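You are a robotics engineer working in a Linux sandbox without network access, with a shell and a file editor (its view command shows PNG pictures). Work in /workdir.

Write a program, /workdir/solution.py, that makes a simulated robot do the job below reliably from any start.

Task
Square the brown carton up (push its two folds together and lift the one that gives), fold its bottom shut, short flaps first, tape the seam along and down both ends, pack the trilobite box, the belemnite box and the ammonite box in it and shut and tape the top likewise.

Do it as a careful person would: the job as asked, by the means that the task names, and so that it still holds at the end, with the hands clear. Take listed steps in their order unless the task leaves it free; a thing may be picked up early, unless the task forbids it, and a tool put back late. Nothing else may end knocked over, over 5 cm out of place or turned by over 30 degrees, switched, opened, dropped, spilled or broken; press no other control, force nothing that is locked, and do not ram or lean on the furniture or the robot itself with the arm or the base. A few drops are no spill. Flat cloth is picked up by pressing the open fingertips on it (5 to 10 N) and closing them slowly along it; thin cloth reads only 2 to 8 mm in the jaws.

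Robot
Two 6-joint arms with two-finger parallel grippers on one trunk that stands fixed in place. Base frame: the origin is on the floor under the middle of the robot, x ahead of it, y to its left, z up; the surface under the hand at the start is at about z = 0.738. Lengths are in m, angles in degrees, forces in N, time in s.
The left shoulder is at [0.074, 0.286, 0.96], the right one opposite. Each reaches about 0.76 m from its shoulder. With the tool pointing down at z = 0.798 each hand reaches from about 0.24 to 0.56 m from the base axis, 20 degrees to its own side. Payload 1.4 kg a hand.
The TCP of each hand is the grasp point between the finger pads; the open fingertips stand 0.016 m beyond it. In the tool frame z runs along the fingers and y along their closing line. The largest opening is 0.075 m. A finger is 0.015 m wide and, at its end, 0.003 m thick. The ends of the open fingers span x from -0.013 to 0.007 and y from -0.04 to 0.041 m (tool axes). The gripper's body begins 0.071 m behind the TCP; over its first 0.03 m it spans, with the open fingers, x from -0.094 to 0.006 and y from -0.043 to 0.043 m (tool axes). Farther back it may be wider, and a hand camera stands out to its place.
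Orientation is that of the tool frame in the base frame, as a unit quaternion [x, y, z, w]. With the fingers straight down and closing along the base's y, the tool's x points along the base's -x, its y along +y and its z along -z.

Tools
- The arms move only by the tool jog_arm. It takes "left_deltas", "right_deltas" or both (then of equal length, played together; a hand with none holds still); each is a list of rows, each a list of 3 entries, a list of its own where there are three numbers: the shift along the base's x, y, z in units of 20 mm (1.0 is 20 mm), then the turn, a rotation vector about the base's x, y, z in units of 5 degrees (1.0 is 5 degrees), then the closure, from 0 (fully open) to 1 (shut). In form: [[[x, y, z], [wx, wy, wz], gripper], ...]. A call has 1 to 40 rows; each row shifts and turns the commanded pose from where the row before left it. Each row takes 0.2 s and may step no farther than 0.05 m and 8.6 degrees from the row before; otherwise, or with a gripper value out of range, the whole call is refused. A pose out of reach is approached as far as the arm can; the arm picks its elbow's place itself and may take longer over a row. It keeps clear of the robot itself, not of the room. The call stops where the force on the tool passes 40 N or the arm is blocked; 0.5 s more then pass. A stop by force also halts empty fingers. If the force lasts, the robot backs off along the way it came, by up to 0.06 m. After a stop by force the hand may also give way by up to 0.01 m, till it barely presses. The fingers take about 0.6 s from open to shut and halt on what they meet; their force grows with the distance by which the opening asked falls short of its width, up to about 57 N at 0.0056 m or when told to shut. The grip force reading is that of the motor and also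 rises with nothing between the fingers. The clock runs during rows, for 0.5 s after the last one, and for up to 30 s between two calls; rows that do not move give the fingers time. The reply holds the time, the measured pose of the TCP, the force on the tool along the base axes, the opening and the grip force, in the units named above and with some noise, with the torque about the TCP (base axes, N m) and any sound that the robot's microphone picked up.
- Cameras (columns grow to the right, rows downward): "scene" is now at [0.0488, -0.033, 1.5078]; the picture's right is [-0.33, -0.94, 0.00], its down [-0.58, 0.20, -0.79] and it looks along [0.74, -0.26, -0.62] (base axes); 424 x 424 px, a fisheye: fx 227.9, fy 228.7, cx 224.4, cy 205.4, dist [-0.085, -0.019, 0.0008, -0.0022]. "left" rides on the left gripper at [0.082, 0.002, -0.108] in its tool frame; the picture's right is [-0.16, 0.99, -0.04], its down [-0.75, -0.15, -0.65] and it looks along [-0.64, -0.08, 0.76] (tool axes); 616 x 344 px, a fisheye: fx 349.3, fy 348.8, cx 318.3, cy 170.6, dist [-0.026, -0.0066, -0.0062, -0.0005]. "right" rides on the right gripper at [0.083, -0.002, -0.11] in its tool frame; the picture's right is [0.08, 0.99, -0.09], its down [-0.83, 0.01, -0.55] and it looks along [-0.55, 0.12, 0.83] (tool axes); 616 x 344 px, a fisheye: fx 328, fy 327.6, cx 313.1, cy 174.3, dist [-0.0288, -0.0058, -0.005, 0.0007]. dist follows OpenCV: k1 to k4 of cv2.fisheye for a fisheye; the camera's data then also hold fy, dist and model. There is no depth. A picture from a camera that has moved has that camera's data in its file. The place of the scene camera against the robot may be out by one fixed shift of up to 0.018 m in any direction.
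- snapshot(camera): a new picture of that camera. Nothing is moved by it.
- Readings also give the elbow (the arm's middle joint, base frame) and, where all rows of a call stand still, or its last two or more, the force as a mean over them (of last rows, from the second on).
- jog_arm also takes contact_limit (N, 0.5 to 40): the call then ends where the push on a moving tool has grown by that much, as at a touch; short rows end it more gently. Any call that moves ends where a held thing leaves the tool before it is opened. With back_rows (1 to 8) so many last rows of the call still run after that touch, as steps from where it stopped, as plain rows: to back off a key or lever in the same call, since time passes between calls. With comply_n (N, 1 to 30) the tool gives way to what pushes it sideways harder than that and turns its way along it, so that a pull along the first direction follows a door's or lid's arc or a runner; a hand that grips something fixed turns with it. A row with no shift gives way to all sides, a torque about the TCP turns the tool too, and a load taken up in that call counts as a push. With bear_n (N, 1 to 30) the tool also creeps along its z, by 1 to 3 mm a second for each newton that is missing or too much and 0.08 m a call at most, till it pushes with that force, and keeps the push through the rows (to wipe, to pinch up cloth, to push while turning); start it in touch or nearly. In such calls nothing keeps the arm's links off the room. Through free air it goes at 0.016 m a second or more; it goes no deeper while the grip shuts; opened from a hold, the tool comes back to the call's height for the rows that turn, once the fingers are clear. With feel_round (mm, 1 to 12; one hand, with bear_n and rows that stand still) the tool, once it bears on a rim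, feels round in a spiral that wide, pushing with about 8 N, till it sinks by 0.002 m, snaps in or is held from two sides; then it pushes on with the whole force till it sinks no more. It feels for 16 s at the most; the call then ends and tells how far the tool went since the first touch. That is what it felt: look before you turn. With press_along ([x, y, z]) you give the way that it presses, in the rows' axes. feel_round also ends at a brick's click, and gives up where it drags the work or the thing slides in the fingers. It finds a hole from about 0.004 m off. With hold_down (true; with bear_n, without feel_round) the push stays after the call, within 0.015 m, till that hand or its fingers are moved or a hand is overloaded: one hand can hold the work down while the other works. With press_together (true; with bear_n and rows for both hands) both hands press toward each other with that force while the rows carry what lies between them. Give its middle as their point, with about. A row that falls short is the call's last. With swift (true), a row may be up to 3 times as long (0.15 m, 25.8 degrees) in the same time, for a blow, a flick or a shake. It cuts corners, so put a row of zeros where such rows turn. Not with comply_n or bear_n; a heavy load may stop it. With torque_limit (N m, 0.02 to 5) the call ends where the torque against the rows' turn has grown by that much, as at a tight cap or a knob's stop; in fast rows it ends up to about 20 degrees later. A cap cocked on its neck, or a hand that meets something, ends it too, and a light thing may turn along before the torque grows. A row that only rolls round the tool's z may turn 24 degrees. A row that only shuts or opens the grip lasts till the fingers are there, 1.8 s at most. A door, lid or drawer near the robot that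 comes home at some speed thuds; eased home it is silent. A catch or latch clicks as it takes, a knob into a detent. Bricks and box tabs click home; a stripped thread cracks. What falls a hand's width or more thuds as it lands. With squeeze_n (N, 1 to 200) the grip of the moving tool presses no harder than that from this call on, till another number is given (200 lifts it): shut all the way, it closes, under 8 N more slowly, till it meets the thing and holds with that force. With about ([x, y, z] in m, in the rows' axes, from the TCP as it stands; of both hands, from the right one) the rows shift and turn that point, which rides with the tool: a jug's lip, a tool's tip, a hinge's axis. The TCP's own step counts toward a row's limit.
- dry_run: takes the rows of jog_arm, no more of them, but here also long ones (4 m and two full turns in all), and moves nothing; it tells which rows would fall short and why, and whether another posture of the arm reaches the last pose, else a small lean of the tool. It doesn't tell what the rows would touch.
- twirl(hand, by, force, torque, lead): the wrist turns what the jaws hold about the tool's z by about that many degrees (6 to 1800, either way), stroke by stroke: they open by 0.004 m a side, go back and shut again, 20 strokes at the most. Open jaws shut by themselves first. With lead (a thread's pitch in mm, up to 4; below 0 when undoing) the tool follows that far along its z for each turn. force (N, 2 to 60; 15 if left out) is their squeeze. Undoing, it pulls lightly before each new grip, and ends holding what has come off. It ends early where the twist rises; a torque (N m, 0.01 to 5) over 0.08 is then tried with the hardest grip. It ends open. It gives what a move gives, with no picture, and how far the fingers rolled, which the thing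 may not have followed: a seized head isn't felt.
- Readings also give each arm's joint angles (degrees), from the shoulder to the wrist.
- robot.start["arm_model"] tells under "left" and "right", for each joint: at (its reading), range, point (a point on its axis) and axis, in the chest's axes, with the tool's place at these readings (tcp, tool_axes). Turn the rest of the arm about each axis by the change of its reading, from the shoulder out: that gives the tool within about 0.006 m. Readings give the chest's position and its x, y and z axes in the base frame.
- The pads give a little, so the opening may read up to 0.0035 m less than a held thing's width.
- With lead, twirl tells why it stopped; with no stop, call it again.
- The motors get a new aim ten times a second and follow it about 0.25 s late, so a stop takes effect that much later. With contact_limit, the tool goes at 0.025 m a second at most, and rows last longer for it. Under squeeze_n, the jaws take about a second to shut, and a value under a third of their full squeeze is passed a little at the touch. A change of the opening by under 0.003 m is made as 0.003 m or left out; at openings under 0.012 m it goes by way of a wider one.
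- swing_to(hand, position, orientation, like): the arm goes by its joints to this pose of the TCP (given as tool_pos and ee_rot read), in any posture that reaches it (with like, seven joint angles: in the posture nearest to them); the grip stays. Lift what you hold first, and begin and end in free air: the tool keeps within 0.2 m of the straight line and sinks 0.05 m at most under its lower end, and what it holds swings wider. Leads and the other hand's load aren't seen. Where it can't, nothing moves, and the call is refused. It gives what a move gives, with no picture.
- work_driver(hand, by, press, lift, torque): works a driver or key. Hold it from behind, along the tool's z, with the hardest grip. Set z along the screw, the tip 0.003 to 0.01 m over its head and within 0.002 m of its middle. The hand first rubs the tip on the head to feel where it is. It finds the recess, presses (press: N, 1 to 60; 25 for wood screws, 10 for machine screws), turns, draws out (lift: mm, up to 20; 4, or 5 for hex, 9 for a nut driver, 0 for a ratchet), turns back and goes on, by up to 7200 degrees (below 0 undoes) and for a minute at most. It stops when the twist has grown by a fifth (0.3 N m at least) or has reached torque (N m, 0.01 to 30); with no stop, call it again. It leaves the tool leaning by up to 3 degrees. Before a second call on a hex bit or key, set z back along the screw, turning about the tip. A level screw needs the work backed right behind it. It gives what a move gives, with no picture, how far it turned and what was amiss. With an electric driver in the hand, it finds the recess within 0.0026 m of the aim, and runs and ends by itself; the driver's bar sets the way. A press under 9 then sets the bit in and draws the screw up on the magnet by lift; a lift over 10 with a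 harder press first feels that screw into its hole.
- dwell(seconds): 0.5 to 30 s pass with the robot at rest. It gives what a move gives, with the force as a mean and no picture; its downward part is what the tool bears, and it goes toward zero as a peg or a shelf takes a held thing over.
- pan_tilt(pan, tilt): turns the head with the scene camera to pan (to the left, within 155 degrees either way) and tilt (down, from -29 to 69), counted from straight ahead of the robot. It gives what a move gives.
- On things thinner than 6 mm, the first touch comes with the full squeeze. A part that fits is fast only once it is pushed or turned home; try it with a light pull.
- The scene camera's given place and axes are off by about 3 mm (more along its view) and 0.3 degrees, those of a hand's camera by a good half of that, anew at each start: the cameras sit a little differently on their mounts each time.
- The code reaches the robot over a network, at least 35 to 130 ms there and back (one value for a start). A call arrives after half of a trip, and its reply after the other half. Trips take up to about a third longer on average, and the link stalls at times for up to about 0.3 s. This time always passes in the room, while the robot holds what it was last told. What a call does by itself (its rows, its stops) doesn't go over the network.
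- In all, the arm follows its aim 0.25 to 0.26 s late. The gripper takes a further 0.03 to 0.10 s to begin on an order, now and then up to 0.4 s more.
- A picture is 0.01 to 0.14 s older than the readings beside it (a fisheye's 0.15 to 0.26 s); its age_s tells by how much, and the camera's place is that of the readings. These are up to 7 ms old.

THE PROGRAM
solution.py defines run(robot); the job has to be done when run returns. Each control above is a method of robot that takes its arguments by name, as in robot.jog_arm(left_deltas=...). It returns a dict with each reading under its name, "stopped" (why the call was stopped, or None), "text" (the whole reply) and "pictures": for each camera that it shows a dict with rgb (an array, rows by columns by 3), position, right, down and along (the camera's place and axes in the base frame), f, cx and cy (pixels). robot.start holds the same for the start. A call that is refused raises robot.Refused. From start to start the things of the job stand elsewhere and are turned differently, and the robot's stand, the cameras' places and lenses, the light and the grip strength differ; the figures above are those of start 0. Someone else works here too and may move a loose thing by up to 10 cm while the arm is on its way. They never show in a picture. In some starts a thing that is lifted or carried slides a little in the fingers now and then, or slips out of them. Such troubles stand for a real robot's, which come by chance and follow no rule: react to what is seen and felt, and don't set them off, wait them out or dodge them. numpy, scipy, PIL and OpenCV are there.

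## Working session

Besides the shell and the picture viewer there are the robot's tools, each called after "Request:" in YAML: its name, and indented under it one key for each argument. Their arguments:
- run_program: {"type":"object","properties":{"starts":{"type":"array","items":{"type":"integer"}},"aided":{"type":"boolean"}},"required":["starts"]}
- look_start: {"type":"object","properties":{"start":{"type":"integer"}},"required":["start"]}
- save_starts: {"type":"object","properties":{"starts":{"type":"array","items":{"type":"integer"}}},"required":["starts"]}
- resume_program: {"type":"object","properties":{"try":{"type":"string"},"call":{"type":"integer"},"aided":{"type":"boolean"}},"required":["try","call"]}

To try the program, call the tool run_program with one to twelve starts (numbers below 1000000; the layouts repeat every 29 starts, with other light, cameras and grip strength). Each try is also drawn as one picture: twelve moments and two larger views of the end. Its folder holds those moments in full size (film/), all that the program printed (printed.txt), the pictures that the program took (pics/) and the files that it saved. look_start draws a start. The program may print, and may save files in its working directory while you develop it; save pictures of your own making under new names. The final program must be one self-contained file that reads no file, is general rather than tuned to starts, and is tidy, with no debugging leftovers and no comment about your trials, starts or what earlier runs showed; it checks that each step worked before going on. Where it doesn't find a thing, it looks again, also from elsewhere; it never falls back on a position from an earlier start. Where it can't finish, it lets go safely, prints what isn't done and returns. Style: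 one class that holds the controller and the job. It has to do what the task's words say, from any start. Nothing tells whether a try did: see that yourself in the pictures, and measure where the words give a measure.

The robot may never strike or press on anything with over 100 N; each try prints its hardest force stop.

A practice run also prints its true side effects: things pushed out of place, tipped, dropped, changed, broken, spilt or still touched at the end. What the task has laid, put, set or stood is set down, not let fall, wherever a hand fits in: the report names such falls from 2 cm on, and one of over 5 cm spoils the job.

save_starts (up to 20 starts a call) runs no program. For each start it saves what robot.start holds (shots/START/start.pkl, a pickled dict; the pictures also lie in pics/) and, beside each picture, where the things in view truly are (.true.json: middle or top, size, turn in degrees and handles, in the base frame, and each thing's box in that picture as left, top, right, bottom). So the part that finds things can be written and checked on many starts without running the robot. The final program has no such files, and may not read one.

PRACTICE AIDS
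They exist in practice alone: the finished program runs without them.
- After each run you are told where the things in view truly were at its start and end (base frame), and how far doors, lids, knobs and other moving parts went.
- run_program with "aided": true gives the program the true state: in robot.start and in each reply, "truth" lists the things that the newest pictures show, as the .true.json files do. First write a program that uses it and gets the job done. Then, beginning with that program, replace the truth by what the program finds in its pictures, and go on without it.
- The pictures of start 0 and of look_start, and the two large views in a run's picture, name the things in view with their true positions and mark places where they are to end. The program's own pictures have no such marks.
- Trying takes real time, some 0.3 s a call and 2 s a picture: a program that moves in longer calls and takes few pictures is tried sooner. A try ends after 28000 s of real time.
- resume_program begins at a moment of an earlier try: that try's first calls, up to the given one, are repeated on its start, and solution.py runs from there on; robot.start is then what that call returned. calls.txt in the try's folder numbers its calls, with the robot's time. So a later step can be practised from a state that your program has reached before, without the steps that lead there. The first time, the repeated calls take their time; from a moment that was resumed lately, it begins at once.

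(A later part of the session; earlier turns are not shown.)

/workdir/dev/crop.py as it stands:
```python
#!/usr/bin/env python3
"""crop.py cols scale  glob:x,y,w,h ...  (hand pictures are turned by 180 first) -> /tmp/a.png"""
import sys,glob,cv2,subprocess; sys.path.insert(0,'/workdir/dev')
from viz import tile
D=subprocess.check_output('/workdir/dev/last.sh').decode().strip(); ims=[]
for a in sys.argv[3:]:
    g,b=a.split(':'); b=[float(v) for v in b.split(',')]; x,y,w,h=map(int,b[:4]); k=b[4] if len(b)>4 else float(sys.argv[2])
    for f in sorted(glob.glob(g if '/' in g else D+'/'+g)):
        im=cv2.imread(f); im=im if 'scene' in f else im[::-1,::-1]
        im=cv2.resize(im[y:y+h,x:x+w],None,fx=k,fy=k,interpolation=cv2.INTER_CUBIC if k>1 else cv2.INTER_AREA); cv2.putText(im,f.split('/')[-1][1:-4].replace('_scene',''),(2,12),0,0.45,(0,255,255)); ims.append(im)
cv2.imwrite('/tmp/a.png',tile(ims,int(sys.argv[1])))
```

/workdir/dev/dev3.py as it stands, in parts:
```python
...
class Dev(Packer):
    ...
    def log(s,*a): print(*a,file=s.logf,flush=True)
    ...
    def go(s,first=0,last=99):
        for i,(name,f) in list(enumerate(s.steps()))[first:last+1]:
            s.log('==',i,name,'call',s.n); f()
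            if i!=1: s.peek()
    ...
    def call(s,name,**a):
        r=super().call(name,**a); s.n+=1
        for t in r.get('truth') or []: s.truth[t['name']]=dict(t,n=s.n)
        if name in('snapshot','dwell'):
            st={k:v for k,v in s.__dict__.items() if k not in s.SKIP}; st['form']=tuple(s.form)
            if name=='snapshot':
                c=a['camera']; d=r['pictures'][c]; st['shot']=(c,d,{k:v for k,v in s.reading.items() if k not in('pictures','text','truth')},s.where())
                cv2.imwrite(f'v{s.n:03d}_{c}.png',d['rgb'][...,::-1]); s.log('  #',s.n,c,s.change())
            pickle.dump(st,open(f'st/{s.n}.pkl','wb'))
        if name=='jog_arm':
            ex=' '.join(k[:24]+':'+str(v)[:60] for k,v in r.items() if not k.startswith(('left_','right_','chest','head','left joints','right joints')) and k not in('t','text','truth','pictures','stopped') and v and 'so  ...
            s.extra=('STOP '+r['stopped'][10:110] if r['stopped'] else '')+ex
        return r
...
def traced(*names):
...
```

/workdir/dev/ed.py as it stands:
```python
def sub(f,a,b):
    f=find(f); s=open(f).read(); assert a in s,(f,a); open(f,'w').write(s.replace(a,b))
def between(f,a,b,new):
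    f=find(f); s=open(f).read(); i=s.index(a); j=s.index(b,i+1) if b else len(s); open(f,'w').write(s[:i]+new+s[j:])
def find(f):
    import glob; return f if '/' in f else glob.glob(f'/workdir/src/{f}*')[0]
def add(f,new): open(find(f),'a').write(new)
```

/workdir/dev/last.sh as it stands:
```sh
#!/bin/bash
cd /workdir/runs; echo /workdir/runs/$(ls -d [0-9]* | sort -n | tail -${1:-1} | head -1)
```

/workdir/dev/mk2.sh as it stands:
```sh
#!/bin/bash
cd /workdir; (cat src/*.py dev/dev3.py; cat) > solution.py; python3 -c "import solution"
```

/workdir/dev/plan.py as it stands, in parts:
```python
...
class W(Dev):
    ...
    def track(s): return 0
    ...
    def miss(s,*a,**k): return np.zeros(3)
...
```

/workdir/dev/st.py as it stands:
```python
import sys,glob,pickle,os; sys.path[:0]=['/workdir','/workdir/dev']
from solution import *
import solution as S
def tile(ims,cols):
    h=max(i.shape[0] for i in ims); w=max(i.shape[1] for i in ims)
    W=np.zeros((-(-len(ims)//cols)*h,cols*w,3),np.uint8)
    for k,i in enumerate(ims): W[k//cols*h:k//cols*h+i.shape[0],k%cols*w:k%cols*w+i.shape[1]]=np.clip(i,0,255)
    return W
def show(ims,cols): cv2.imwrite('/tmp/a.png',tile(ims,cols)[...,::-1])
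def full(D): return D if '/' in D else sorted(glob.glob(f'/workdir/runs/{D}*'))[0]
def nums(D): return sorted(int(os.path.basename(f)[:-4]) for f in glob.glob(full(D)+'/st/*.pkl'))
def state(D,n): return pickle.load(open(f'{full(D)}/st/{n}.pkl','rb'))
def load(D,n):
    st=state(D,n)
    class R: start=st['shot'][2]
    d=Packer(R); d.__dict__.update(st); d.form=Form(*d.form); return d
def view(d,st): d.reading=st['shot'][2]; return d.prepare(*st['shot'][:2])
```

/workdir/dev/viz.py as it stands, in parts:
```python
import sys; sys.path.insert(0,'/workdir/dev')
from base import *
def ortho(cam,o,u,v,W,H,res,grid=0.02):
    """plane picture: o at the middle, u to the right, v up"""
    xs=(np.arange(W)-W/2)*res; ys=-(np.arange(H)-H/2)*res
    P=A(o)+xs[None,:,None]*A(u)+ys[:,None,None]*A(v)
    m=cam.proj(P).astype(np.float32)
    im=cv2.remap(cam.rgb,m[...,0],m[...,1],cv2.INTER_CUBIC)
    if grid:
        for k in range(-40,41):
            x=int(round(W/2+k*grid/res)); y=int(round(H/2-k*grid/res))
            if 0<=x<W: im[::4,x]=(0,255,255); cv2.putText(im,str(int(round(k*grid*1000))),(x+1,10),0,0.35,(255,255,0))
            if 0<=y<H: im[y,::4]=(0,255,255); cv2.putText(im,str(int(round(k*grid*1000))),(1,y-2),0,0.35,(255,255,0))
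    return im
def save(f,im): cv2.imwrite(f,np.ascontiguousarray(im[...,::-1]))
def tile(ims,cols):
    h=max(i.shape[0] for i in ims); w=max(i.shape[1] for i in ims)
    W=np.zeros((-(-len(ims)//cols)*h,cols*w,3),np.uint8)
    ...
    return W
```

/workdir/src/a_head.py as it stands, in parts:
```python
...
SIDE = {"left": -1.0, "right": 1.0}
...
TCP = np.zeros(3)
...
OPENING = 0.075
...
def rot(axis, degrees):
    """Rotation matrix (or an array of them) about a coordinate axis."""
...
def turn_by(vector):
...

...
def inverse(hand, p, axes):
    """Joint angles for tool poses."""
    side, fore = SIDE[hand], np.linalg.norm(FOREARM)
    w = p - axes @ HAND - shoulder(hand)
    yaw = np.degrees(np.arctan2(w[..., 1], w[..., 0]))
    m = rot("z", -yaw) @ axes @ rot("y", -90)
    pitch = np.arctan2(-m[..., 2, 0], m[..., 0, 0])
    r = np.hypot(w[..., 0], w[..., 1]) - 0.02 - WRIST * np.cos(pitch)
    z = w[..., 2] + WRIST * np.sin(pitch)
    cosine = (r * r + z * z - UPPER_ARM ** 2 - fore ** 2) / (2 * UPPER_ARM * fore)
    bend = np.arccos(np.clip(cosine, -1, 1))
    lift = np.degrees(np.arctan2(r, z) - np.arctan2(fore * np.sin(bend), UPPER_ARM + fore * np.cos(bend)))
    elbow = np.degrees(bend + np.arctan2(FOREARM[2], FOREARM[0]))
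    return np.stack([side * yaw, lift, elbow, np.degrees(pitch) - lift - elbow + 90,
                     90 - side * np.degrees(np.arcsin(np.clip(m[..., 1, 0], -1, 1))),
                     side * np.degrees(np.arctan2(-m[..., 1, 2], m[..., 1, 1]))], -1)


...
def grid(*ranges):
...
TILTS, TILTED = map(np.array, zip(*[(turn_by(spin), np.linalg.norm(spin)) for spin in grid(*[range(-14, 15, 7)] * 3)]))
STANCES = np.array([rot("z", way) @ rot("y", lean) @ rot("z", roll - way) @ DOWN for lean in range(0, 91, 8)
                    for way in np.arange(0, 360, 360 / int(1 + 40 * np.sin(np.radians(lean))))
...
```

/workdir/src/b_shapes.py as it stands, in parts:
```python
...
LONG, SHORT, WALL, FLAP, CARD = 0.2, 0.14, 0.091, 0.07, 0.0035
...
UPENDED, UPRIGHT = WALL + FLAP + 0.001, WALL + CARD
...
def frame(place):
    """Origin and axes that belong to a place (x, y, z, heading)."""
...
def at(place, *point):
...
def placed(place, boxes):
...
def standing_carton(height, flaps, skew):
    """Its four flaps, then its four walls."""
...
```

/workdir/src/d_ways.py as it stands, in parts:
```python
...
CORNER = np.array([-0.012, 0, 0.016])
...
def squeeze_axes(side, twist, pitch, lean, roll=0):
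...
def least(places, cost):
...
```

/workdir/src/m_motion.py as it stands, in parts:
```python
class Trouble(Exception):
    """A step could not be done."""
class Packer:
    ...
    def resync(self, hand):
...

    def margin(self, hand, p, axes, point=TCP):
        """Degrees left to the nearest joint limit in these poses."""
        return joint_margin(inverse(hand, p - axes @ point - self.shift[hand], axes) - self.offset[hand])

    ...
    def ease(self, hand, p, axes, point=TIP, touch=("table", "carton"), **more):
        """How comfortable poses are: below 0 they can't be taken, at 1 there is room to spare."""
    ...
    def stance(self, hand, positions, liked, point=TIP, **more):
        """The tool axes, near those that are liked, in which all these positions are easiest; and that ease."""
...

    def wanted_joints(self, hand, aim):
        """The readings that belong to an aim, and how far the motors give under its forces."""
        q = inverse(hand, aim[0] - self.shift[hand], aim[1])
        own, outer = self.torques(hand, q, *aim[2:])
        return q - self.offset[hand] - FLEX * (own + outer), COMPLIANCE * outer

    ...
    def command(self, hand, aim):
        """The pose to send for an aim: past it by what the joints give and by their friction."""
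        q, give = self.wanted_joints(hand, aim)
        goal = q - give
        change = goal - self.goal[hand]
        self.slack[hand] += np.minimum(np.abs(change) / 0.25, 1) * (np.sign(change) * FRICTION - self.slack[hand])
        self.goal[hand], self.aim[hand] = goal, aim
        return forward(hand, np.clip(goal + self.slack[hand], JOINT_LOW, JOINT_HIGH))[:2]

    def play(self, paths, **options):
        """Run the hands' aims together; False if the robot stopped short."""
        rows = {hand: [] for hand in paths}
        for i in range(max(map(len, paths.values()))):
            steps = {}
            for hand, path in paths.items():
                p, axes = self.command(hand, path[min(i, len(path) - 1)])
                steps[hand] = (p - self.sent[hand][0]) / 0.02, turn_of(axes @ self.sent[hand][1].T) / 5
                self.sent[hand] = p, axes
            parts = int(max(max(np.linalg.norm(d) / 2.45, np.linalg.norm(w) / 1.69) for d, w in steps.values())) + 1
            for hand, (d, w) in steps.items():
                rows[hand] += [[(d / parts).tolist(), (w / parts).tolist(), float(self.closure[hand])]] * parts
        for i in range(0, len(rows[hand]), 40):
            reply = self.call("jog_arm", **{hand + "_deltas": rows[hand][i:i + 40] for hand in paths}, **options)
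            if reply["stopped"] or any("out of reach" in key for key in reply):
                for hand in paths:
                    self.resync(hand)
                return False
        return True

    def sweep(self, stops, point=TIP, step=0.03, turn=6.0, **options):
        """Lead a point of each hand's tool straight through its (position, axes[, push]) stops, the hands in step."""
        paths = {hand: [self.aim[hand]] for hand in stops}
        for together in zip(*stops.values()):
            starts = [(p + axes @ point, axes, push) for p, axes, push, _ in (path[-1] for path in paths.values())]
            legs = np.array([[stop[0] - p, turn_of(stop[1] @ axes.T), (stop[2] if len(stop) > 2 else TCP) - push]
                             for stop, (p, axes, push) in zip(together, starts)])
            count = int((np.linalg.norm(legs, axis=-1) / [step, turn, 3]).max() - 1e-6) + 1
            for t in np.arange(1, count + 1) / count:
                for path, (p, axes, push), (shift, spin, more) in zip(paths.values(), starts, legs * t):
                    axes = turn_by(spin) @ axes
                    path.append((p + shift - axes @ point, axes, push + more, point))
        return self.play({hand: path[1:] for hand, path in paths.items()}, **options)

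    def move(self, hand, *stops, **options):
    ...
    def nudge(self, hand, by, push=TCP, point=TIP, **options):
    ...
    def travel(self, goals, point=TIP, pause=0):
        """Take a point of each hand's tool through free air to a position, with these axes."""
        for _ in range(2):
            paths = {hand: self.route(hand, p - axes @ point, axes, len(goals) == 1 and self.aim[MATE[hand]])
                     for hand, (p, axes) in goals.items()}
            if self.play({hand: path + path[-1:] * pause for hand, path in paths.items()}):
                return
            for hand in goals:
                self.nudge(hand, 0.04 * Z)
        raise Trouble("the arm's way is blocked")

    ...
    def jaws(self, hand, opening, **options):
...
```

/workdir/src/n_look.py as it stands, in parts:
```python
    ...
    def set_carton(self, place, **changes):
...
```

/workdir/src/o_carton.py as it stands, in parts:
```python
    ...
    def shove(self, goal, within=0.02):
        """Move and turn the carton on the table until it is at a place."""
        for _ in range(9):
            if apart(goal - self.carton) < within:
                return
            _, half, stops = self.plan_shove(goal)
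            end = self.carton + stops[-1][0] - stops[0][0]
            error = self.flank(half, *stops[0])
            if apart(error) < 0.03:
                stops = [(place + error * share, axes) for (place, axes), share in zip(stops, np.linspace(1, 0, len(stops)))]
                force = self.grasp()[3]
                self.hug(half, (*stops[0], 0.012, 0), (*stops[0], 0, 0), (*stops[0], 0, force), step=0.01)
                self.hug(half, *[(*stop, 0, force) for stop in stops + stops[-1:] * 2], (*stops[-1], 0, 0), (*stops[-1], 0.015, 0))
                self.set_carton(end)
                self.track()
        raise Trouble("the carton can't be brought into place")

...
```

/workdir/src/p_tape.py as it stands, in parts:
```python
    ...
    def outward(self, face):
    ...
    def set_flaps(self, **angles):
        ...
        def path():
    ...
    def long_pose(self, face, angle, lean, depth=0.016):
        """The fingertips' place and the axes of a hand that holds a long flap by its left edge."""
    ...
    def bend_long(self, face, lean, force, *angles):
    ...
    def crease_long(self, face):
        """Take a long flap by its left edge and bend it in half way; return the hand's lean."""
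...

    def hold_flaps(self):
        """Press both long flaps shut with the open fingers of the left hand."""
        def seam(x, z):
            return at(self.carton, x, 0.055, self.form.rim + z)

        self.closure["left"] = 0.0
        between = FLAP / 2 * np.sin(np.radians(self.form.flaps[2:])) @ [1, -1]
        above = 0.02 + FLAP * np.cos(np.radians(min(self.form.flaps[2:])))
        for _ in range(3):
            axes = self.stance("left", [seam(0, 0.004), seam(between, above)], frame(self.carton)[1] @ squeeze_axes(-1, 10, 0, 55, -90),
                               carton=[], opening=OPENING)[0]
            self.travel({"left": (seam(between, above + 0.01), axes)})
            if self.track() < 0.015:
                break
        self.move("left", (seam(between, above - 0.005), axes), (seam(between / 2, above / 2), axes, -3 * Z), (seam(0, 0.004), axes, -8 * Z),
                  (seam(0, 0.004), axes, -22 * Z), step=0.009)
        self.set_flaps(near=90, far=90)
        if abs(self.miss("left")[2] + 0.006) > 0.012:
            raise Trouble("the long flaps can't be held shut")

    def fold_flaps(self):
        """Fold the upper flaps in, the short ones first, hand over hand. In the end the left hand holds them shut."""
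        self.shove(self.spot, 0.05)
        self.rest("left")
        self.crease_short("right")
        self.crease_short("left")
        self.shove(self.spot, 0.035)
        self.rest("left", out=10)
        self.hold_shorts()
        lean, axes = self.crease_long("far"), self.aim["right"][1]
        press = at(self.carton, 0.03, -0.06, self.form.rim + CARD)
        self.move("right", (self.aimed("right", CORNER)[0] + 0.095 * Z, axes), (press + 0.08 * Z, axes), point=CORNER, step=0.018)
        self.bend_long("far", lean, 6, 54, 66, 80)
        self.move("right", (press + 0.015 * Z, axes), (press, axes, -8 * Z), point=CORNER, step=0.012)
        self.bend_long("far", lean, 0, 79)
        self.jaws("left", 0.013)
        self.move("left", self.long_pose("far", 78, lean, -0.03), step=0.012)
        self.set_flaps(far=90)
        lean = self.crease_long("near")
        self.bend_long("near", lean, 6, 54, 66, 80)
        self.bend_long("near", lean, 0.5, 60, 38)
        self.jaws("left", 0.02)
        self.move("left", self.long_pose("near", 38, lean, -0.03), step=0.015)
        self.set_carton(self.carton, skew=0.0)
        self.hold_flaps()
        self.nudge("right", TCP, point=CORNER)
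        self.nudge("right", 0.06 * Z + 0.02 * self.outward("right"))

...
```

```bash
cd /workdir; D=$(dev/last.sh); grep -E '^(94|101|103|116|118) ' $D/log.txt | cut -c1-330; grep -E '^ *118' $D/calls.txt | cut -c1-100,600-900; grep -h "STOP" runs/*/log.txt | sed -E 's/.*STOP//' | cut -c1-110 | sed -E 's/[0-9]+/N/g' | sort | uniq -c | sort -rn | head; dev/lg | sed -n '/^15[4-9] /,$p' | head -32 | sed -E 's/ (ftf|btf|ltf|rtf)=-?[0-4]\b//g'
```

```text
101 t214 fold_flaps r [575,-252,905] e[77,-11,-86] w0 q[-6,62,29,83,66,62]  NEAR {'r:MARGIN': -30} C=[461,-183,864,14,90] lbf=83 bbf=42 lw=88 rbf=88
103 t218 fold_flaps r [526,-248,906] e[27,-7,-5] F[-3,0,-8] w0 q[-6,52,48,82,66,61]  NEAR {'r:MARGIN': -29} C=[454,-182,864,13,90] bbf=83 lw=88 ftf=4 rbf=90
116 t243 travel<hold_flaps l [433,-140,994] e[-2,-5,1] w75 q[42,30,77,23,66,-11]  C=[451,-183,864,10,90]
118 t248 hold_flaps<fold_flaps l [449,-131,919] e[2,0,7] F[0,0,0] w75 q[40,35,87,7,65,-13] STOP  row 15 (left hand): the arm was blocked (hand on something outside); the commanded pose is now the stopped in row 15 (left :the arm was blocked (hand on something outside); the command C=[452,-182,864,10,90] fbf=85 lbf=89 bbf=84 rbf=
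118 247.7 s jog_arm
      1   row N (right hand): the force on the tool passed its limit at N N (the readings are from after thstopped i
      1   row N (right hand): the force on the tool passed its limit at N N (the readings are from after thestopped i
      1   row N (right hand): the force on the tool passed its limit at N N (the readin
      1   row N (right hand): the force on the tool changed by as much as was asked; the 
      1   row N (right hand): the arm was blocked; the commanded pose is now the measured onestopped in row N (right :
      1   row N (left hand): the force on the tool passed its limit at N N (the readings are from after thestopped i
      1   row N (left hand): the arm was blocked (hand on something outside); the commanded pose is now the stopped i
154 t310 put_gun<lay_strip r [422,-653,884] e[23,1,41] w65 
! lay_strip (None rip snap False) 0.5s
155 t313 travel<flank l [425,-40,860] e[-7,4,-20] | r [511,-316,915] e[23,10,35] C=[442,-142,864,12,90]
 # 156 scene C=[442,-143,864,12,90]
 seen [460,-185] -169 -> [448,-145] -169 sk0 true [442,-143,864,12,90]
157 t315 travel<flank l [417,5,860] e[-2,9,-21] | r [498,-276,915] e[23,9,35] 
 seen [448,-145] -169 -> [448,-145] -169 sk0 true [442,-143,864,12,90]
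159 t318 hug<shove l [420,-37,838] e[-8,7,-17] F[3,-2,1] | r [487,-237,892] e[20,10,36] F[-20,-2,-3] C=[443,-136,865,14,90] lw=90
160 t321 hug<shove l [348,-100,836] e[-5,5,-20] | r [553,-249,889] e[19,8,33] C=[442,-182,864,53,90] bbf=50
 seen [443,-181] -130 -> [450,-183] -127 sk0 true [442,-182,864,53,90]
162 t326 travel<flank l [517,-96,905] e[-2,-3,25] | r [407,-263,930] e[25,11,50] C=[436,-169,864,-19,90] fbf=71 lbf=88 lw=91 rbf=89
 seen [450,-183] -127 -> [440,-170] -197 sk0 true [436,-169,864,-19,90]
164 t329 travel<flank l [487,-26,873] e[4,7,-7] | r [420,-290,917] e[23,16,36] C=[420,-124,899,-12,90] fbf=45 lbf=87 bbf=49 lw=90 rbf=87
 seen [440,-170] -197 -> [441,-149] -172 sk0 true [420,-124,899,-12,90]
166 t332 travel<flank l [418,2,857] e[-2,9,-23] | r [482,-279,915] e[21,12,35] C=[410,-169,864,9,90]
 seen [441,-149] -172 -> [419,-175] -172 sk0 true [410,-169,864,9,90]
168 t333 travel<flank l [392,-28,859] e[-8,5,-22] | r [459,-308,914] e[21,9,34] 
 seen [419,-175] -172 -> [418,-173] -172 sk0 true [410,-169,864,9,90]
170 t335 hug<shove l [397,-64,839] e[-6,6,-17] F[3,-4,0] | r [452,-263,892] e[19,12,36] F[-5,2,-7] C=[414,-158,881,13,90]
171 t339 hug<shove l [330,-94,831] e[-7,7,-25] | r [532,-253,895] e[22,10,40] C=[422,-175,864,54,90]
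 seen [424,-183] -133 -> [434,-179] -125 sk0 true [422,-175,864,54,90]
173 t343 travel<flank l [492,-80,860] e[-7,6,-21] | r [387,-259,916] e[19,13,36] C=[436,-178,864,51,90] bbf=48
 seen [434,-179] -125 -> [446,-180] -129 sk0 true [436,-178,864,51,90]
175 t346 hug<shove l [491,-108,831] e[-1,14,-24] F[1,-8,1] | r [429,-227,908] e[30,9,52] F[-8,-8,-12] C=[458,-159,885,62,116]
176 t349 hug<shove l [374,-163,850] e[11,-9,-5] | r [508,-226,897] e[-5,23,42] right hand out of reach,:row 11 (row 11: joint 4 at its end (1 is at the shoulder); s C=[456,-151,879,151,106]
 # 177 scene
 seen [438,-201] -32 -> [485,-166] -36 sk0 true [456,-151,879,151,106]
178 t353 travel<flank l [579,-51,911] e[10,-1,30] | r [393,-278,873] e[-8,5,-8] NEAR {'r:carton': -29} C=[484,-98,874,101,90] lbf=89 bbf=86 rbf=89
 seen [485,-166] -36 -> [469,-94] -9 sk0 true [484,-98,874,101,90]
180 t356 travel<flank l [503,52,874] e[11,4,-7] | r [437,-230,874] e[-9,6,-6] NEAR {'l:carton': -7} C=[479,-104,864,106,90] lbf=87 bbf=51 rbf=87
 seen [469,-94] -9 -> [465,-94] 1 sk0 true [479,-104,864,106,90]
182 t359 hug<shove l [470,1,856] e[5,-9,1] F[-6,7,-1] | r [450,-182,851] e[-17,15,-5] F[2,0,2] C=[471,-94,864,101,90] bbf=50
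```

```bash
cd /workdir; dev/py - <<'E'
from ed import *
sub('a_','bend = np.arccos(np.clip(cosine, -1, 1))','bend = np.arccos(np.clip(cosine, -1, 1)) - np.maximum(cosine - 1, 0)')
sub('a_','STANCES = np.array','NUDGES = np.array([turn_by(spin) for spin in grid(*[(-1.5, 0, 1.5)] * 3)])\nSTANCES = np.array')
sub('m_','    def wanted_joints','''    def reachable(self, hand, p, axes, point):
        """The axes, tilted no more than need be, with which a point of the tool gets to a position."""
        for _ in range(25):
            if self.margin(hand, p, axes, point) > 1.5:
                break
            axes = least(NUDGES @ axes, -self.margin(hand, p, NUDGES @ axes, point))
        return axes

    def wanted_joints''')
sub('m_','                    axes = turn_by(spin) @ axes\n                    path.append','                    axes = self.reachable(hand, p + shift, turn_by(spin) @ axes, point)\n                    paths[hand].append')
sub('m_','for path, (p, axes, push), (shift, spin, more) in zip(paths.values(), starts, legs * t)','for hand, (p, axes, push), (shift, spin, more) in zip(paths, starts, legs * t)')
sub('m_','''        for _ in range(2):
            paths = {hand: self.route''','''        goals = {hand: (p, self.reachable(hand, p, axes, point)) for hand, (p, axes) in goals.items()}
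        for _ in range(2):
            paths = {hand: self.route''')
sub('m_','goal = q - give\n','goal = q - give / max(1, np.abs(give).max() / 21)\n')
sub('m_','''                for hand in paths:
                    self.resync(hand)
                return False''','''                for hand in SIDE if reply["stopped"] else paths:
                    self.recover(hand)
                return False''')
sub('m_','    def margin(','''    def recover(self, hand):
        """After a stop the commanded pose isn't known: command the pose in which the hand is."""
        self.resync(hand)
        try:
            self.call("swing_to", hand=hand, position=list(self.reading[hand + "_tool_pos"]),
                      orientation=list(self.reading[hand + "_ee_rot"]), like=list(self.reading[hand + "_joint angles"]))
        except self.robot.Refused:
            pass

    def margin(''')
sub('p_','-22 * Z','-18 * Z')
between('p_','        lean, axes = self.crease_long("far")','        self.bend_long("far", lean, 0, 79)','''        lean = self.crease_long("far")
        self.nudge("right", 0.095 * Z + 0.03 * self.outward("right"), point=CORNER, step=0.018)
        press = at(self.carton, 0.032, -0.06, self.form.rim + CARD)
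        axes = self.stance("right", [press, press + 0.08 * Z], frame(self.carton)[1] @ squeeze_axes(1, 0, -8, 50, -45),
                           carton=placed(self.carton, standing_carton(self.form.rim, [90, 90, 50, 90], 0)[2:3]))[0]
        self.travel({"right": (press + 0.08 * Z, axes)})
        self.bend_long("far", lean, 6, 54, 66, 80)
        self.move("right", (press + 0.015 * Z, axes), (press, axes, -9 * Z), step=0.012)
''')
sub('p_','self.nudge("right", TCP, point=CORNER)','self.nudge("right", TCP)')
sub('/workdir/dev/dev3.py',"        if name=='jog_arm':","        if name=='swing_to': s.log('  SWING',s.n,a['hand'],r.get('stopped'))\n        if name=='jog_arm':")
sub('/workdir/dev/dev3.py',"and v and 'so far' not in k)","and v and 'so far' not in k and 'stopped' not in k)")
E
dev/re; cat > /tmp/t.py <<'E'
from st import *
d=load('070',90)
for rim in (UPENDED,UPRIGHT):
  for c in ([.46,-.19,12],[.42,-.12,5],[.40,-.05,0],[.44,-.26,-5],[.47,-.1,15]):
    d.set_carton([c[0],c[1],d.table,c[2]],rim=rim); press=at(d.carton,.032,-.06,rim+CARD)
    G=grid((0,),range(-30,11,10),range(20,71,10),range(-90,91,30)); R=rot('z',c[2])@squeeze_axes(1,*G.T)
    car=sum((placed(d.carton,standing_carton(rim,[90,90,a,90],0)) for a in (0,40,60)),[])
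    e=np.min([d.ease('right',p,R,carton=car) for p in (press,press+.08*Z)],0); E=globals().setdefault('EE',[]); E.append(e)
E=np.array(E); sc=E.min(0)+E.mean(0)
for i in np.argsort(-sc)[:6]: print(G[i],E[:,i].round(2))
E
dev/py /tmp/t.py
```

```text
[  0 -20  20  30] [1. 1. 1. 1. 1. 1. 1. 1. 1. 1.]
[  0 -20  20 -30] [0.84 0.84 0.84 0.84 0.84 0.84 0.84 0.84 0.84 0.84]
[  0 -20  30  30] [0.69 1.   1.   1.   0.92 1.   1.   1.   1.   1.  ]
[  0 -30  30   0] [0.67 0.67 0.67 0.67 0.67 0.67 0.67 0.67 0.67 0.67]
[  0 -30  40   0] [0.65 0.65 0.65 0.65 0.65 0.65 0.65 0.65 0.65 0.65]
[  0 -20  30 -30] [0.57 0.67 0.67 0.67 0.67 0.67 0.67 0.67 0.67 0.67]
```

```bash
cd /workdir; dev/py - <<'E'
from ed import *
sub('p_','squeeze_axes(1, 0, -8, 50, -45)','squeeze_axes(1, 0, -20, 28, 20)')
E
sed -i 's/s\/sweep<\/\//s\/sweep<\/\/; s\/<(fold_flaps|lay_strip|shove)\/\/; s\/ (ftf|btf|ltf|rtf)=-?[0-4]\\b\/\/g/' dev/lg
dev/mk2.sh <<'E'
traced('lay_strip')
def run(robot):
    d=Dev(robot,'070',90); d.crease_short=lambda f:None; Dev.SKIP+=('crease_short',)
    d.recover('left'); d.log({k:v for k,v in d.reading.items() if not k.startswith(('left_','right_','chest','head','truth','pic','text'))}); d.recover('right')
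    try: d.go(4,5)
    except Trouble as e: d.log('TROUBLE',e)
E
SKIP="packing back" dev/py dev/plan.py 17
```

```text
17 [440,-190] t582+7 sh7 R0 
```

Request:
resume_program:
  try: "070_start17"
  call: 90
  aided: true

```text
start 17: the program ran to its end; ended at 416 s after 121 calls; force stops 0; side effects: none; picture: runs/072_start17/film.png
truly, at the start (base frame, m): brown carton middle [0.4, -0.171, 0.749], turned -100.0 degrees; trilobite box middle [0.297, 0.035, 0.773], turned 91.0 degrees; brown carton inside top [0.361, -0.163, 0.821], turned -100.0 degrees; belemnite box middle [0.461, 0.043, 0.773], turned -99.0 degrees; ammonite box middle [0.377, 0.035, 0.773], turned 169.0 degrees; brown carton front bottom flap middle [0.32, -0.156, 0.749], turned to 0.0 degrees (shut 90.0, open 0.0); brown carton left bottom flap middle [0.329, -0.127, 0.755], turned to 0.0 degrees (shut 90.0, open 0.0); brown carton back bottom flap middle [0.295, -0.294, 0.758], turned to 0.0 degrees (shut 90.0, open 0.0); brown carton left wall middle [0.405, -0.141, 0.755], turned to 2.0 degrees (shut 90.0, open 0.0); brown carton back wall middle [0.375, -0.308, 0.758], turned to 178.0 degrees (shut 90.0, open 0.0); brown carton front top flap middle [0.48, -0.185, 0.749], turned to 0.0 degrees (shut 90.0, open 0.0); brown carton left top flap middle [0.481, -0.155, 0.755], turned to 0.0 degrees (shut 90.0, open 0.0); brown carton back top flap middle [0.455, -0.323, 0.758], turned to 0.0 degrees (shut 90.0, open 0.0); loan board middle [0.377, 0.035, 0.753], turned 90.0 degrees; carton leaflet middle [0.721, -0.25, 0.88], turned -82.0 degrees; red tape gun middle [0.407, -0.552, 0.776], turned -6.0 degrees
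truly, at the end (base frame, m): brown carton middle [0.523, -0.222, 0.864], turned 100.0 degrees; trilobite box middle [0.297, 0.035, 0.773], turned 91.0 degrees; brown carton inside top [0.452, -0.234, 0.903], turned 100.0 degrees; belemnite box middle [0.461, 0.043, 0.773], turned -99.0 degrees; ammonite box middle [0.377, 0.035, 0.773], turned 169.0 degrees; red tape gun middle [0.435, -0.621, 0.776], turned 20.0 degrees; polishing cloth middle [0.545, -0.822, 0.775], its own corners [[0.529, -0.808, 0.748], [0.57, -0.914, 0.756], [0.567, -0.762, 0.8], [0.563, -0.703, 0.748]], 19% lying open; brown carton left top flap middle [0.469, -0.331, 0.786], turned to 1.2 degrees (shut 90.0, open 0.0); loan board middle [0.377, 0.035, 0.753], turned 90.0 degrees; brown carton back wall middle [0.381, -0.241, 0.864], turned to 92.4 degrees (shut 90.0, open 0.0); brown carton back top flap middle [0.38, -0.241, 0.783], turned to -0.3 degrees (shut 90.0, open 0.0); brown carton back bottom flap middle [0.416, -0.234, 0.909], turned to 90.3 degrees (shut 90.0, open 0.0); brown carton front bottom flap middle [0.488, -0.228, 0.909], turned to 90.3 degrees (shut 90.0, open 0.0)
truly, parts that move: brown carton front bottom flap turns from 90 (shut) to 0 (open) degrees: 0 at the start, -1.5 to 90.4 on the way, 90.3 at the end; brown carton left bottom flap turns from 90 (shut) to 0 (open) degrees: 0 at the start, 0 to 119.4 on the way, 90 at the end; brown carton back bottom flap turns from 90 (shut) to 0 (open) degrees: 0 at the start, -1.4 to 90.4 on the way, 90.3 at the end; brown carton left wall turns from 90 (shut) to 0 (open) degrees: 2 at the start, 2 to 88.3 on the way, 87.6 at the end; brown carton back wall turns from 90 (shut) to 0 (open) degrees: 178 at the start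, 91.7 to 178 on the way, 92.4 at the end; brown carton front top flap turns from 90 (shut) to 0 (open) degrees: 0 at the start, -5.1 to 1.4 on the way, 0.3 at the end; brown carton left top flap turns from 90 (shut) to 0 (open) degrees: 0 at the start, 0 to 1.3 on the way, 1.2 at the end; brown carton back top flap turns from 90 (shut) to 0 (open) degrees: 0 at the start, -0.8 to 4.5 on the way, -0.3 at the end
```

```bash
cd /workdir; dev/lg | sed -n '1,8p;13,62p'
```

```text
 SWING 91 left None
{'stopped': None, 't': 190.3}
 SWING 92 right None
== 4 folding the bottom call 92
93 t192 travel<rest l [281,454,988] e[0,-1,-2] w30 
94 t194 travel<rest l [329,346,988] e[3,-1,-2] w30 
95 t197 travel<hold_shorts r [426,-128,987] e[-2,-1,-2] 
 seen [460,-186] 15 -> [457,-188] 12 sk-4 true [454,-187,864,11,90]
101 t209 jaws<crease_long l [512,-101,966] e[0,-2,-1] w3 C=[454,-188,864,11,90] bbf=1 lw=87
102 t212 bend_long<crease_long l [472,-105,952] e[1,3,-1] F[0,-1,-9] w3 C=[456,-186,865,14,90] lbf=119 bbf=39 lw=88 rbf=90
103 t214 fold_flaps r [437,-175,988] e[1,-2,0] C=[461,-185,865,15,90] lbf=84 bbf=42 rbf=88
104 t218 travel r [499,-240,990] e[-1,1,-1] C=[460,-186,864,14,90]
105 t221 bend_long l [454,-109,917] e[2,3,-2] F[-1,0,-7] w3 C=[458,-185,864,13,90] lbf=89 bbf=82 rbf=89
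106 t223 fold_flaps r [493,-243,916] e[-7,-2,5] F[2,1,-12] bbf=84
107 t224 bend_long l [455,-109,920] e[3,3,-1] w3 
108 t226 jaws l [455,-109,924] e[3,3,4] w13 bbf=83
109 t227 fold_flaps l [434,-80,925] e[-9,-13,3] w13 C=[442,-159,864,17,90] lw=87 rbf=90
110 t230 travel<crease_long l [361,-77,968] e[1,-1,1] w41 C=[438,-164,866,21,90] lbf=90 bbf=90
 seen [457,-188] 12 -> [447,-168] 18 sk-4 true [438,-164,866,21,90]
112 t232 travel<crease_long l [337,-68,970] e[-1,-2,2] w41 
 seen [447,-168] 18 -> [447,-168] 18 sk-4 true [438,-164,866,21,90]
114 t233 crease_long l [352,-109,964] e[-1,0,-4] w41 C=[438,-165,866,21,90]
115 t236 jaws<crease_long l [351,-111,964] e[-1,-1,-3] w3 C=[443,-165,866,19,90] fbf=1
116 t239 bend_long<crease_long l [387,-96,942] e[-5,1,-11] F[0,1,-7] w3 C=[446,-166,864,18,90] fbf=43
117 t242 bend_long l [402,-92,916] e[-8,-1,-4] F[1,1,-6] w3 C=[448,-166,864,18,90] fbf=81
118 t245 bend_long l [384,-99,947] e[-4,-1,-9] F[1,1,1] w3 fbf=39
119 t246 jaws l [386,-99,946] e[-3,0,-10] F[0,1,1] w20 
120 t247 fold_flaps l [375,-54,953] e[1,1,-3] w20 
121 t249 travel<hold_flaps l [414,-123,994] e[-3,-4,1] w75 C=[447,-167,864,18,90]
 seen [447,-168] 18 -> [451,-168] 18 sk0 true [447,-167,864,18,90]
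123 t253 hold_flaps l [414,-115,905] e[-19,1,-6] F[2,-2,-22] w75 C=[448,-166,864,18,90] fbf=71
124 t254 fold_flaps r [494,-230,914] e[-6,11,3] C=[450,-166,864,18,90]
125 t255 fold_flaps r [510,-256,974] e[3,3,3] 
== 5 taping the bottom call 126
127 t262 travel<take_gun r [397,-654,843] e[-3,0,0] w68 btf=5
 # 128 right C=[449,-166,915,18,90]
129 t265 take_gun r [394,-655,771] e[-3,0,1] w68 
130 t265 settle<pick_up r [397,-653,768] e[-1,2,-1] w68 
131 t266 settle<pick_up r [397,-656,768] e[0,-2,-1] w68 
132 t268 jaws<pick_up r [398,-656,768] e[0,-1,-1] w22 NEAR {'r:gun': -21} gun=[434,-620,776,20,0]
133 t269 take_gun r [396,-654,789] e[0,1,-5] w22 C=[450,-166,915,18,90] gun=[435,-619,813,20,0]
134 t278 travel r [533,-350,1083] e[-1,1,-3] w22 gun=[515,-374,1046,35,91]
 # 135 scene gun=[516,-374,1047,22,91]
 seen [451,-168] 18 -> [453,-167] 20 sk0 true [450,-166,915,18,90]
136 t279 roll r [493,-287,852] e[-4,3,-3] w22 gun=[511,-332,993,12,91]
137 t280 settle r [499,-292,857] e[2,-2,2] w22 gun=[514,-333,998,-2,92]
138 t281 settle r [498,-288,856] e[1,1,1] w22 gun=[513,-333,998,-1,92]
140 t284 roll r [487,-272,903] e[-5,5,-5] F[-3,6,0] w22 heard:rip C=[450,-165,915,18,90] lw=88 ftf=-5 gun=[506,-323,1045,18,92]
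141 t287 roll r [485,-238,945] e[5,4,9] w22 gun=[491,-269,1092,-36,94]
142 t288 settle r [486,-245,942] e[6,-3,6] w22 fbf=73 gun=[492,-273,1090,-41,94]
143 t289 settle r [483,-241,938] e[3,1,2] w22 C=[451,-165,914,18,90] fbf=76 gun=[491,-273,1087,-43,93]
144 t289 settle r [482,-242,937] e[2,0,2] w22 C=[452,-165,914,18,90] fbf=77 gun=[490,-271,1086,-43,93]
145 t291 roll r [476,-244,918] e[-4,-2,-6] F[1,0,-7] w22 heard:rip C=[450,-165,909,18,90] fbf=90 gun=[489,-272,1069,-54,92]
 # 146 scene gun=[489,-272,1069,-53,92]
147 t293 roll r [441,-154,920] e[-7,2,-4] F[2,2,-9] w22 heard:rip, rip C=[447,-166,909,18,90] gun=[454,-184,1069,-50,92]
 # 148 left C=[447,-166,864,18,90] gun=[454,-184,1069,-49,92]
149 t296 roll r [475,-206,1045] e[9,-1,7] w22 heard:snap gun=[476,-235,1192,-37,94]
150 t298 lay_strip<tape l [436,-119,919] e[2,-3,7] F[0,1,-3] w75 gun=[475,-234,1185,-46,92]
```

```bash
cd /workdir; dev/lg | sed -n '63,200p' | sed -E 's/ gun=\[[^]]*\]//' | grep -v settle; ls runs/072*/v*left.png; dev/crop.py 3 2.2 'v135_scene.png:150,120,170,170' 'v2[01]*_scene.png:150,120,170,170' 'v15*left.png:120,0,376,344,1' 'v20[4-9]*left.png:120,0,376,344,1'
```

```text
151 t299 lay_strip<tape l [436,-119,988] e[3,-4,7] w75 
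 # 152 left 
153 t303 travel<rest l [326,348,992] e[0,1,2] w75
154 t312 travel<put_gun r [400,-655,796] e[1,-1,3] w22 C=[nan,18,90]
155 t313 put_gun r [400,-655,774] e[-1,-1,4] w22
156 t314 let_go<put_gun r [395,-655,753] e[-5,-1,-1] w22
157 t316 jaws<let_go r [396,-655,754] e[-3,0,0] w65
158 t317 put_gun r [399,-660,847] e[0,-6,4] w65 
! lay_strip (rip rip, rip snap True) 0.6s
159 t320 travel<flank l [398,-31,875] e[-6,1,-6] | r [499,-301,878] e[-2,2,-3] C=[447,-166,864,18,90]
 seen [453,-167] -160 -> [453,-168] -163 sk0 true [447,-166,864,18,90]
161 t323 hug l [419,-67,855] e[-4,2,0] F[1,-4,0] | r [482,-270,852] e[-2,-2,-4] F[-1,4,0] C=[448,-165,864,20,90]
162 t326 hug l [353,-110,852] e[-5,-2,-3] | r [537,-266,856] e[1,-2,0] C=[442,-190,864,55,90]
 seen [447,-186] -131 -> [450,-191] -125 sk0 true [442,-190,864,55,90]
164 t331 travel<flank l [514,-97,879] e[-1,2,-1] | r [380,-281,874] e[-5,3,-6] 
 seen [450,-191] -125 -> [450,-192] -124 sk0 true [442,-190,864,55,90]
166 t333 hug l [496,-127,860] e[5,4,4] F[-3,-5,0] | r [404,-253,853] e[-5,-1,-3] F[6,6,-1] C=[444,-186,864,54,90]
167 t337 hug l [367,-152,850] e[-4,2,-5] | r [518,-255,856] e[2,0,0] C=[436,-205,864,149,90]
 seen [443,-204] -35 -> [444,-208] -32 sk0 true [436,-205,864,149,90]
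169 t341 travel<flank l [519,-83,876] e[-3,3,-5] | r [366,-327,878] e[-1,1,-3] 
 seen [444,-208] -32 -> [442,-206] -32 sk0 true [436,-205,864,149,90]
171 t343 hug l [501,-112,853] e[4,6,-3] F[-3,-4,0] | r [382,-294,856] e[-4,-1,0] F[3,4,-1] C=[439,-202,864,149,90]
172 t347 hug l [428,-90,850] e[-2,2,-5] | r [452,-329,855] e[2,-1,-1] C=[444,-212,864,-173,90]
 seen [440,-210] 5 -> [452,-213] 3 sk0 true [444,-212,864,-173,90]
174 t350 travel<rest r [281,-452,994] e[0,3,4] 
175 t354 travel<hold_flaps l [445,-156,931] e[-4,2,-7] w75 C=[446,-238,864,-174,90]
 seen [452,-213] 3 -> [451,-239] 8 sk0 true [446,-238,864,-174,90]
177 t356 travel<hold_flaps l [437,-186,937] e[-7,-2,0] w75 
 seen [451,-239] 8 -> [450,-239] 6 sk0 true [446,-238,864,-174,90]
179 t358 hold_flaps<tape l [443,-186,906] e[-1,-1,-6] F[-2,1,-18] w75 
180 t363 travel<take_gun r [399,-654,843] e[0,0,-1] w67 
 # 181 right 
182 t365 take_gun r [397,-652,769] e[-2,3,-1] w67 
185 t368 jaws<pick_up r [399,-655,770] e[0,-1,0] w22 NEAR {'r:gun': -21}
186 t369 take_gun r [397,-653,789] e[0,1,-5] w22
187 t377 travel r [494,-434,1085] e[0,1,-1] w22
 # 188 scene
 seen [450,-239] 6 -> [450,-239] 6 sk0 true [446,-238,864,-174,90]
189 t379 roll r [462,-365,855] e[-3,3,-1] w22
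 # 191 scene
192 t383 roll r [461,-343,907] e[-3,11,0] F[-1,6,0] w22 heard:rip C=[451,-232,864,-170,90]
193 t386 roll r [465,-314,946] e[6,4,10] w22 heard:rip C=[452,-231,864,-170,90]
197 t390 roll r [455,-320,916] e[-4,-2,-7] F[0,0,-7] w22
 # 198 scene
199 t393 roll r [444,-224,917] e[-5,4,-7] F[0,1,-7] w22 heard:rip, rip
 # 200 left 
201 t395 roll r [465,-282,1043] e[10,-3,5] w22 heard:snap
202 t397 lay_strip<tape l [443,-194,918] e[-1,-9,6] F[-1,2,-2] w75
203 t399 lay_strip<tape l [442,-192,987] e[-2,-7,5] w75 
 # 204 left 
205 t403 travel<rest l [324,349,994] e[-2,2,4] w75 
206 t411 travel<put_gun r [400,-655,797] e[1,-1,3] w22
207 t413 put_gun r [401,-656,774] e[0,-2,4] w22
208 t414 let_go<put_gun r [397,-657,753] e[-2,-2,-1] w22
209 t415 jaws<let_go r [398,-657,754] e[-2,-3,1] w64 
210 t416 put_gun r [400,-660,844] e[1,-6,1] w64 
! lay_strip (rip rip, rip snap True) 0.5s
runs/072_start17/v148_left.png
runs/072_start17/v152_left.png
runs/072_start17/v200_left.png
runs/072_start17/v204_left.png
```

View /tmp/a.png

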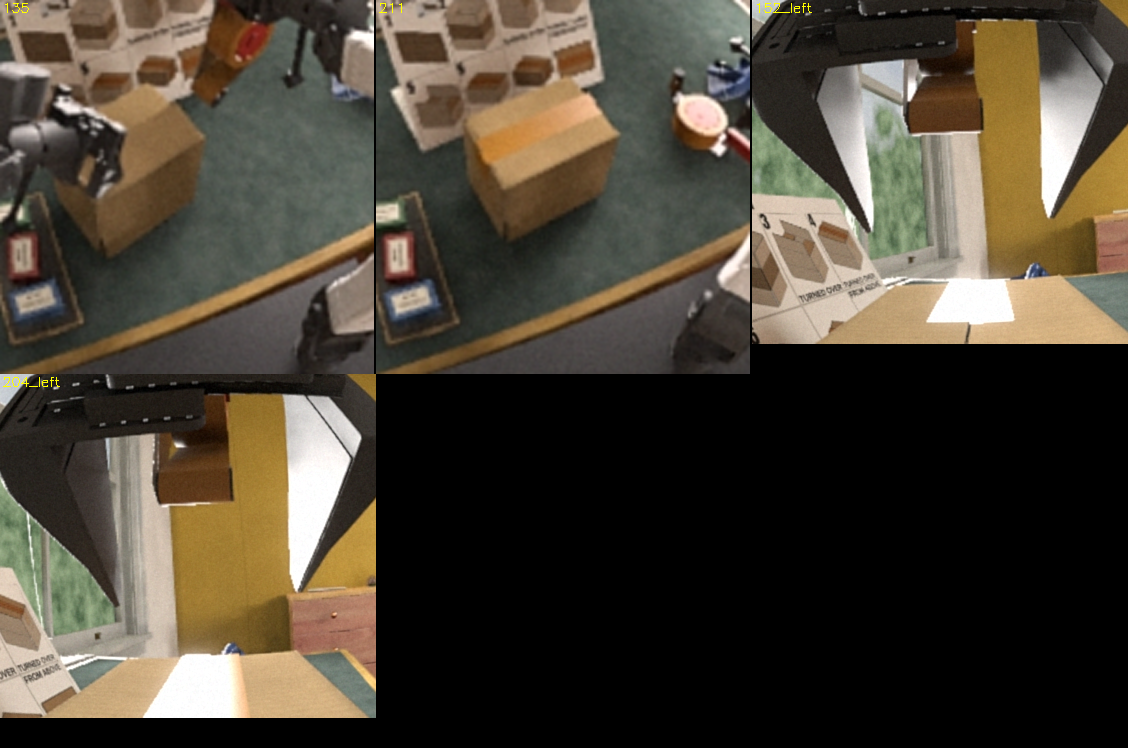

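```bash
cd /workdir; dev/py - <<'E'
from ed import *
between('p_','    def hold_flaps','    def fold_flaps','''    def hold_flaps(self):
        """Press both long flaps shut with the open fingers of the left hand."""
        def seam(x, z):
            return at(self.carton, x, 0.055, self.form.rim + z)

        near, far = self.form.flaps[2:]
        aside, above = -0.02 * (near < 90 <= far), 0.02 + FLAP * np.cos(np.radians(near))
        self.closure["left"] = 0.4 * (far == 90)
        for _ in range(3):
            axes = self.stance("left", [seam(0, 0.004), seam(aside, above)], frame(self.carton)[1] @ squeeze_axes(-1, 10, 0, 52, -90),
                               carton=[], opening=OPENING)[0]
            self.travel({"left": (seam(aside, above + 0.015), axes)})
            if self.track() < 0.015:
                break
        self.move("left", (seam(aside, 0.55 * above), axes), (seam(aside / 4, 0.3 * above), axes, 70 * aside * self.outward("near") - 3 * Z), step=0.01)
        self.closure["left"] = 0.4
        self.move("left", (seam(0, 0.004), axes, -8 * Z), (seam(0, 0.004), axes, -18 * Z), step=0.008)
        self.set_flaps(near=90, far=90)
        if abs(self.miss("left")[2] + 0.006) > 0.012:
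            raise Trouble("the long flaps can't be held shut")

''')
between('p_','        self.bend_long("far", lean, 6, 54, 66, 80)','        self.set_flaps(far=90)','''        self.bend_long("far", lean, 4, 54, 66, 73)
        self.move("right", (press + 0.025 * Z, axes), (press + 0.012 * Z, axes, -3.5 * Z - self.outward("far")), step=0.012)
        self.bend_long("far", lean, 0, 73)
        self.jaws("left", 0.013)
        self.move("left", self.long_pose("far", 75, lean, -0.03), step=0.012)
        self.move("right", (press, axes, -9 * Z))
''')
sub('o_','(*stops[-1], 0, 0), (*stops[-1], 0.015, 0))','(*stops[-1], 0, 0), (*stops[-1], 0.04, 0))')
E
dev/mk2.sh <<'E'
traced('lay_strip','plan_stand','plan_box')
def run(robot):
    d=Dev(robot,'072',211)
    try: d.go(6,10)
    except Trouble as e: d.log('TROUBLE',e)
E
dev/py dev/plan.py 17
```

```text
17 [440,-190] t704+22 sh7 R1 packr:amm-15 pick_upr:tri-62 pick_upl:bel-62 pick_upr:bel-62 pick_upr:amm-62 
```

Request:
resume_program:
  try: "072_start17"
  call: 211
  aided: true

```text
start 17: the program ran to its end; ended at 563 s after 68 calls; force stops 0; side effects: loan is still touched; loan left top is still touched; loan front top is still touched; picture: runs/073_start17/film.png
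truly, at the start (base frame, m): brown carton middle [0.4, -0.171, 0.749], turned -100.0 degrees; trilobite box middle [0.297, 0.035, 0.773], turned 91.0 degrees; brown carton inside top [0.361, -0.163, 0.821], turned -100.0 degrees; belemnite box middle [0.461, 0.043, 0.773], turned -99.0 degrees; ammonite box middle [0.377, 0.035, 0.773], turned 169.0 degrees; brown carton front bottom flap middle [0.32, -0.156, 0.749], turned to 0.0 degrees (shut 90.0, open 0.0); brown carton left bottom flap middle [0.329, -0.127, 0.755], turned to 0.0 degrees (shut 90.0, open 0.0); brown carton back bottom flap middle [0.295, -0.294, 0.758], turned to 0.0 degrees (shut 90.0, open 0.0); brown carton left wall middle [0.405, -0.141, 0.755], turned to 2.0 degrees (shut 90.0, open 0.0); brown carton back wall middle [0.375, -0.308, 0.758], turned to 178.0 degrees (shut 90.0, open 0.0); brown carton front top flap middle [0.48, -0.185, 0.749], turned to 0.0 degrees (shut 90.0, open 0.0); brown carton left top flap middle [0.481, -0.155, 0.755], turned to 0.0 degrees (shut 90.0, open 0.0); brown carton back top flap middle [0.455, -0.323, 0.758], turned to 0.0 degrees (shut 90.0, open 0.0); loan board middle [0.377, 0.035, 0.753], turned 90.0 degrees; carton leaflet middle [0.721, -0.25, 0.88], turned -82.0 degrees; red tape gun middle [0.407, -0.552, 0.776], turned -6.0 degrees
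truly, at the end (base frame, m): brown carton middle [0.471, -0.096, 0.835], turned 91.0 degrees; trilobite box middle [0.297, 0.036, 0.773], turned 93.0 degrees; belemnite box middle [0.46, 0.049, 0.773], turned -98.0 degrees; ammonite box middle [0.377, 0.039, 0.773], turned 170.0 degrees; brown carton left wall middle [0.544, -0.185, 0.878], turned to 87.6 degrees (shut 90.0, open 0.0); brown carton left top flap middle [0.544, -0.15, 0.947], turned to 1.2 degrees (shut 90.0, open 0.0); brown carton front top flap middle [0.472, -0.061, 0.908], turned to 1.1 degrees (shut 90.0, open 0.0); brown carton front bottom flap middle [0.507, -0.116, 0.794], turned to 90.2 degrees (shut 90.0, open 0.0); brown carton back wall middle [0.615, -0.09, 0.832], turned to 92.4 degrees (shut 90.0, open 0.0); brown carton back top flap middle [0.615, -0.054, 0.905], turned to 0.0 degrees (shut 90.0, open 0.0); brown carton right wall middle [0.542, -0.001, 0.789], turned to 87.6 degrees (shut 90.0, open 0.0); brown carton right top flap middle [0.542, 0.032, 0.859], turned to 0.1 degrees (shut 90.0, open 0.0); loan board middle [0.377, 0.039, 0.753], turned 92.0 degrees; carton leaflet middle [0.736, -0.251, 0.88], turned -84.0 degrees
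truly, parts that move: brown carton front bottom flap turns from 90 (shut) to 0 (open) degrees: 0 at the start, -1.5 to 90.4 on the way, 90.2 at the end; brown carton left bottom flap turns from 90 (shut) to 0 (open) degrees: 0 at the start, 0 to 119.4 on the way, 89.9 at the end; brown carton back bottom flap turns from 90 (shut) to 0 (open) degrees: 0 at the start, -1.4 to 90.4 on the way, 90.2 at the end; brown carton left wall turns from 90 (shut) to 0 (open) degrees: 2 at the start, 2 to 88.3 on the way, 87.6 at the end; brown carton back wall turns from 90 (shut) to 0 (open) degrees: 178 at the start, 91.7 to 178 on the way, 92.4 at the end; brown carton front top flap turns from 90 (shut) to 0 (open) degrees: 0 at the start, -5.1 to 2.9 on the way, 1.1 at the end; brown carton left top flap turns from 90 (shut) to 0 (open) degrees: 0 at the start, 0 to 1.3 on the way, 1.2 at the end; brown carton back top flap turns from 90 (shut) to 0 (open) degrees: 0 at the start, -12.5 to 5.3 on the way, 0 at the end
```

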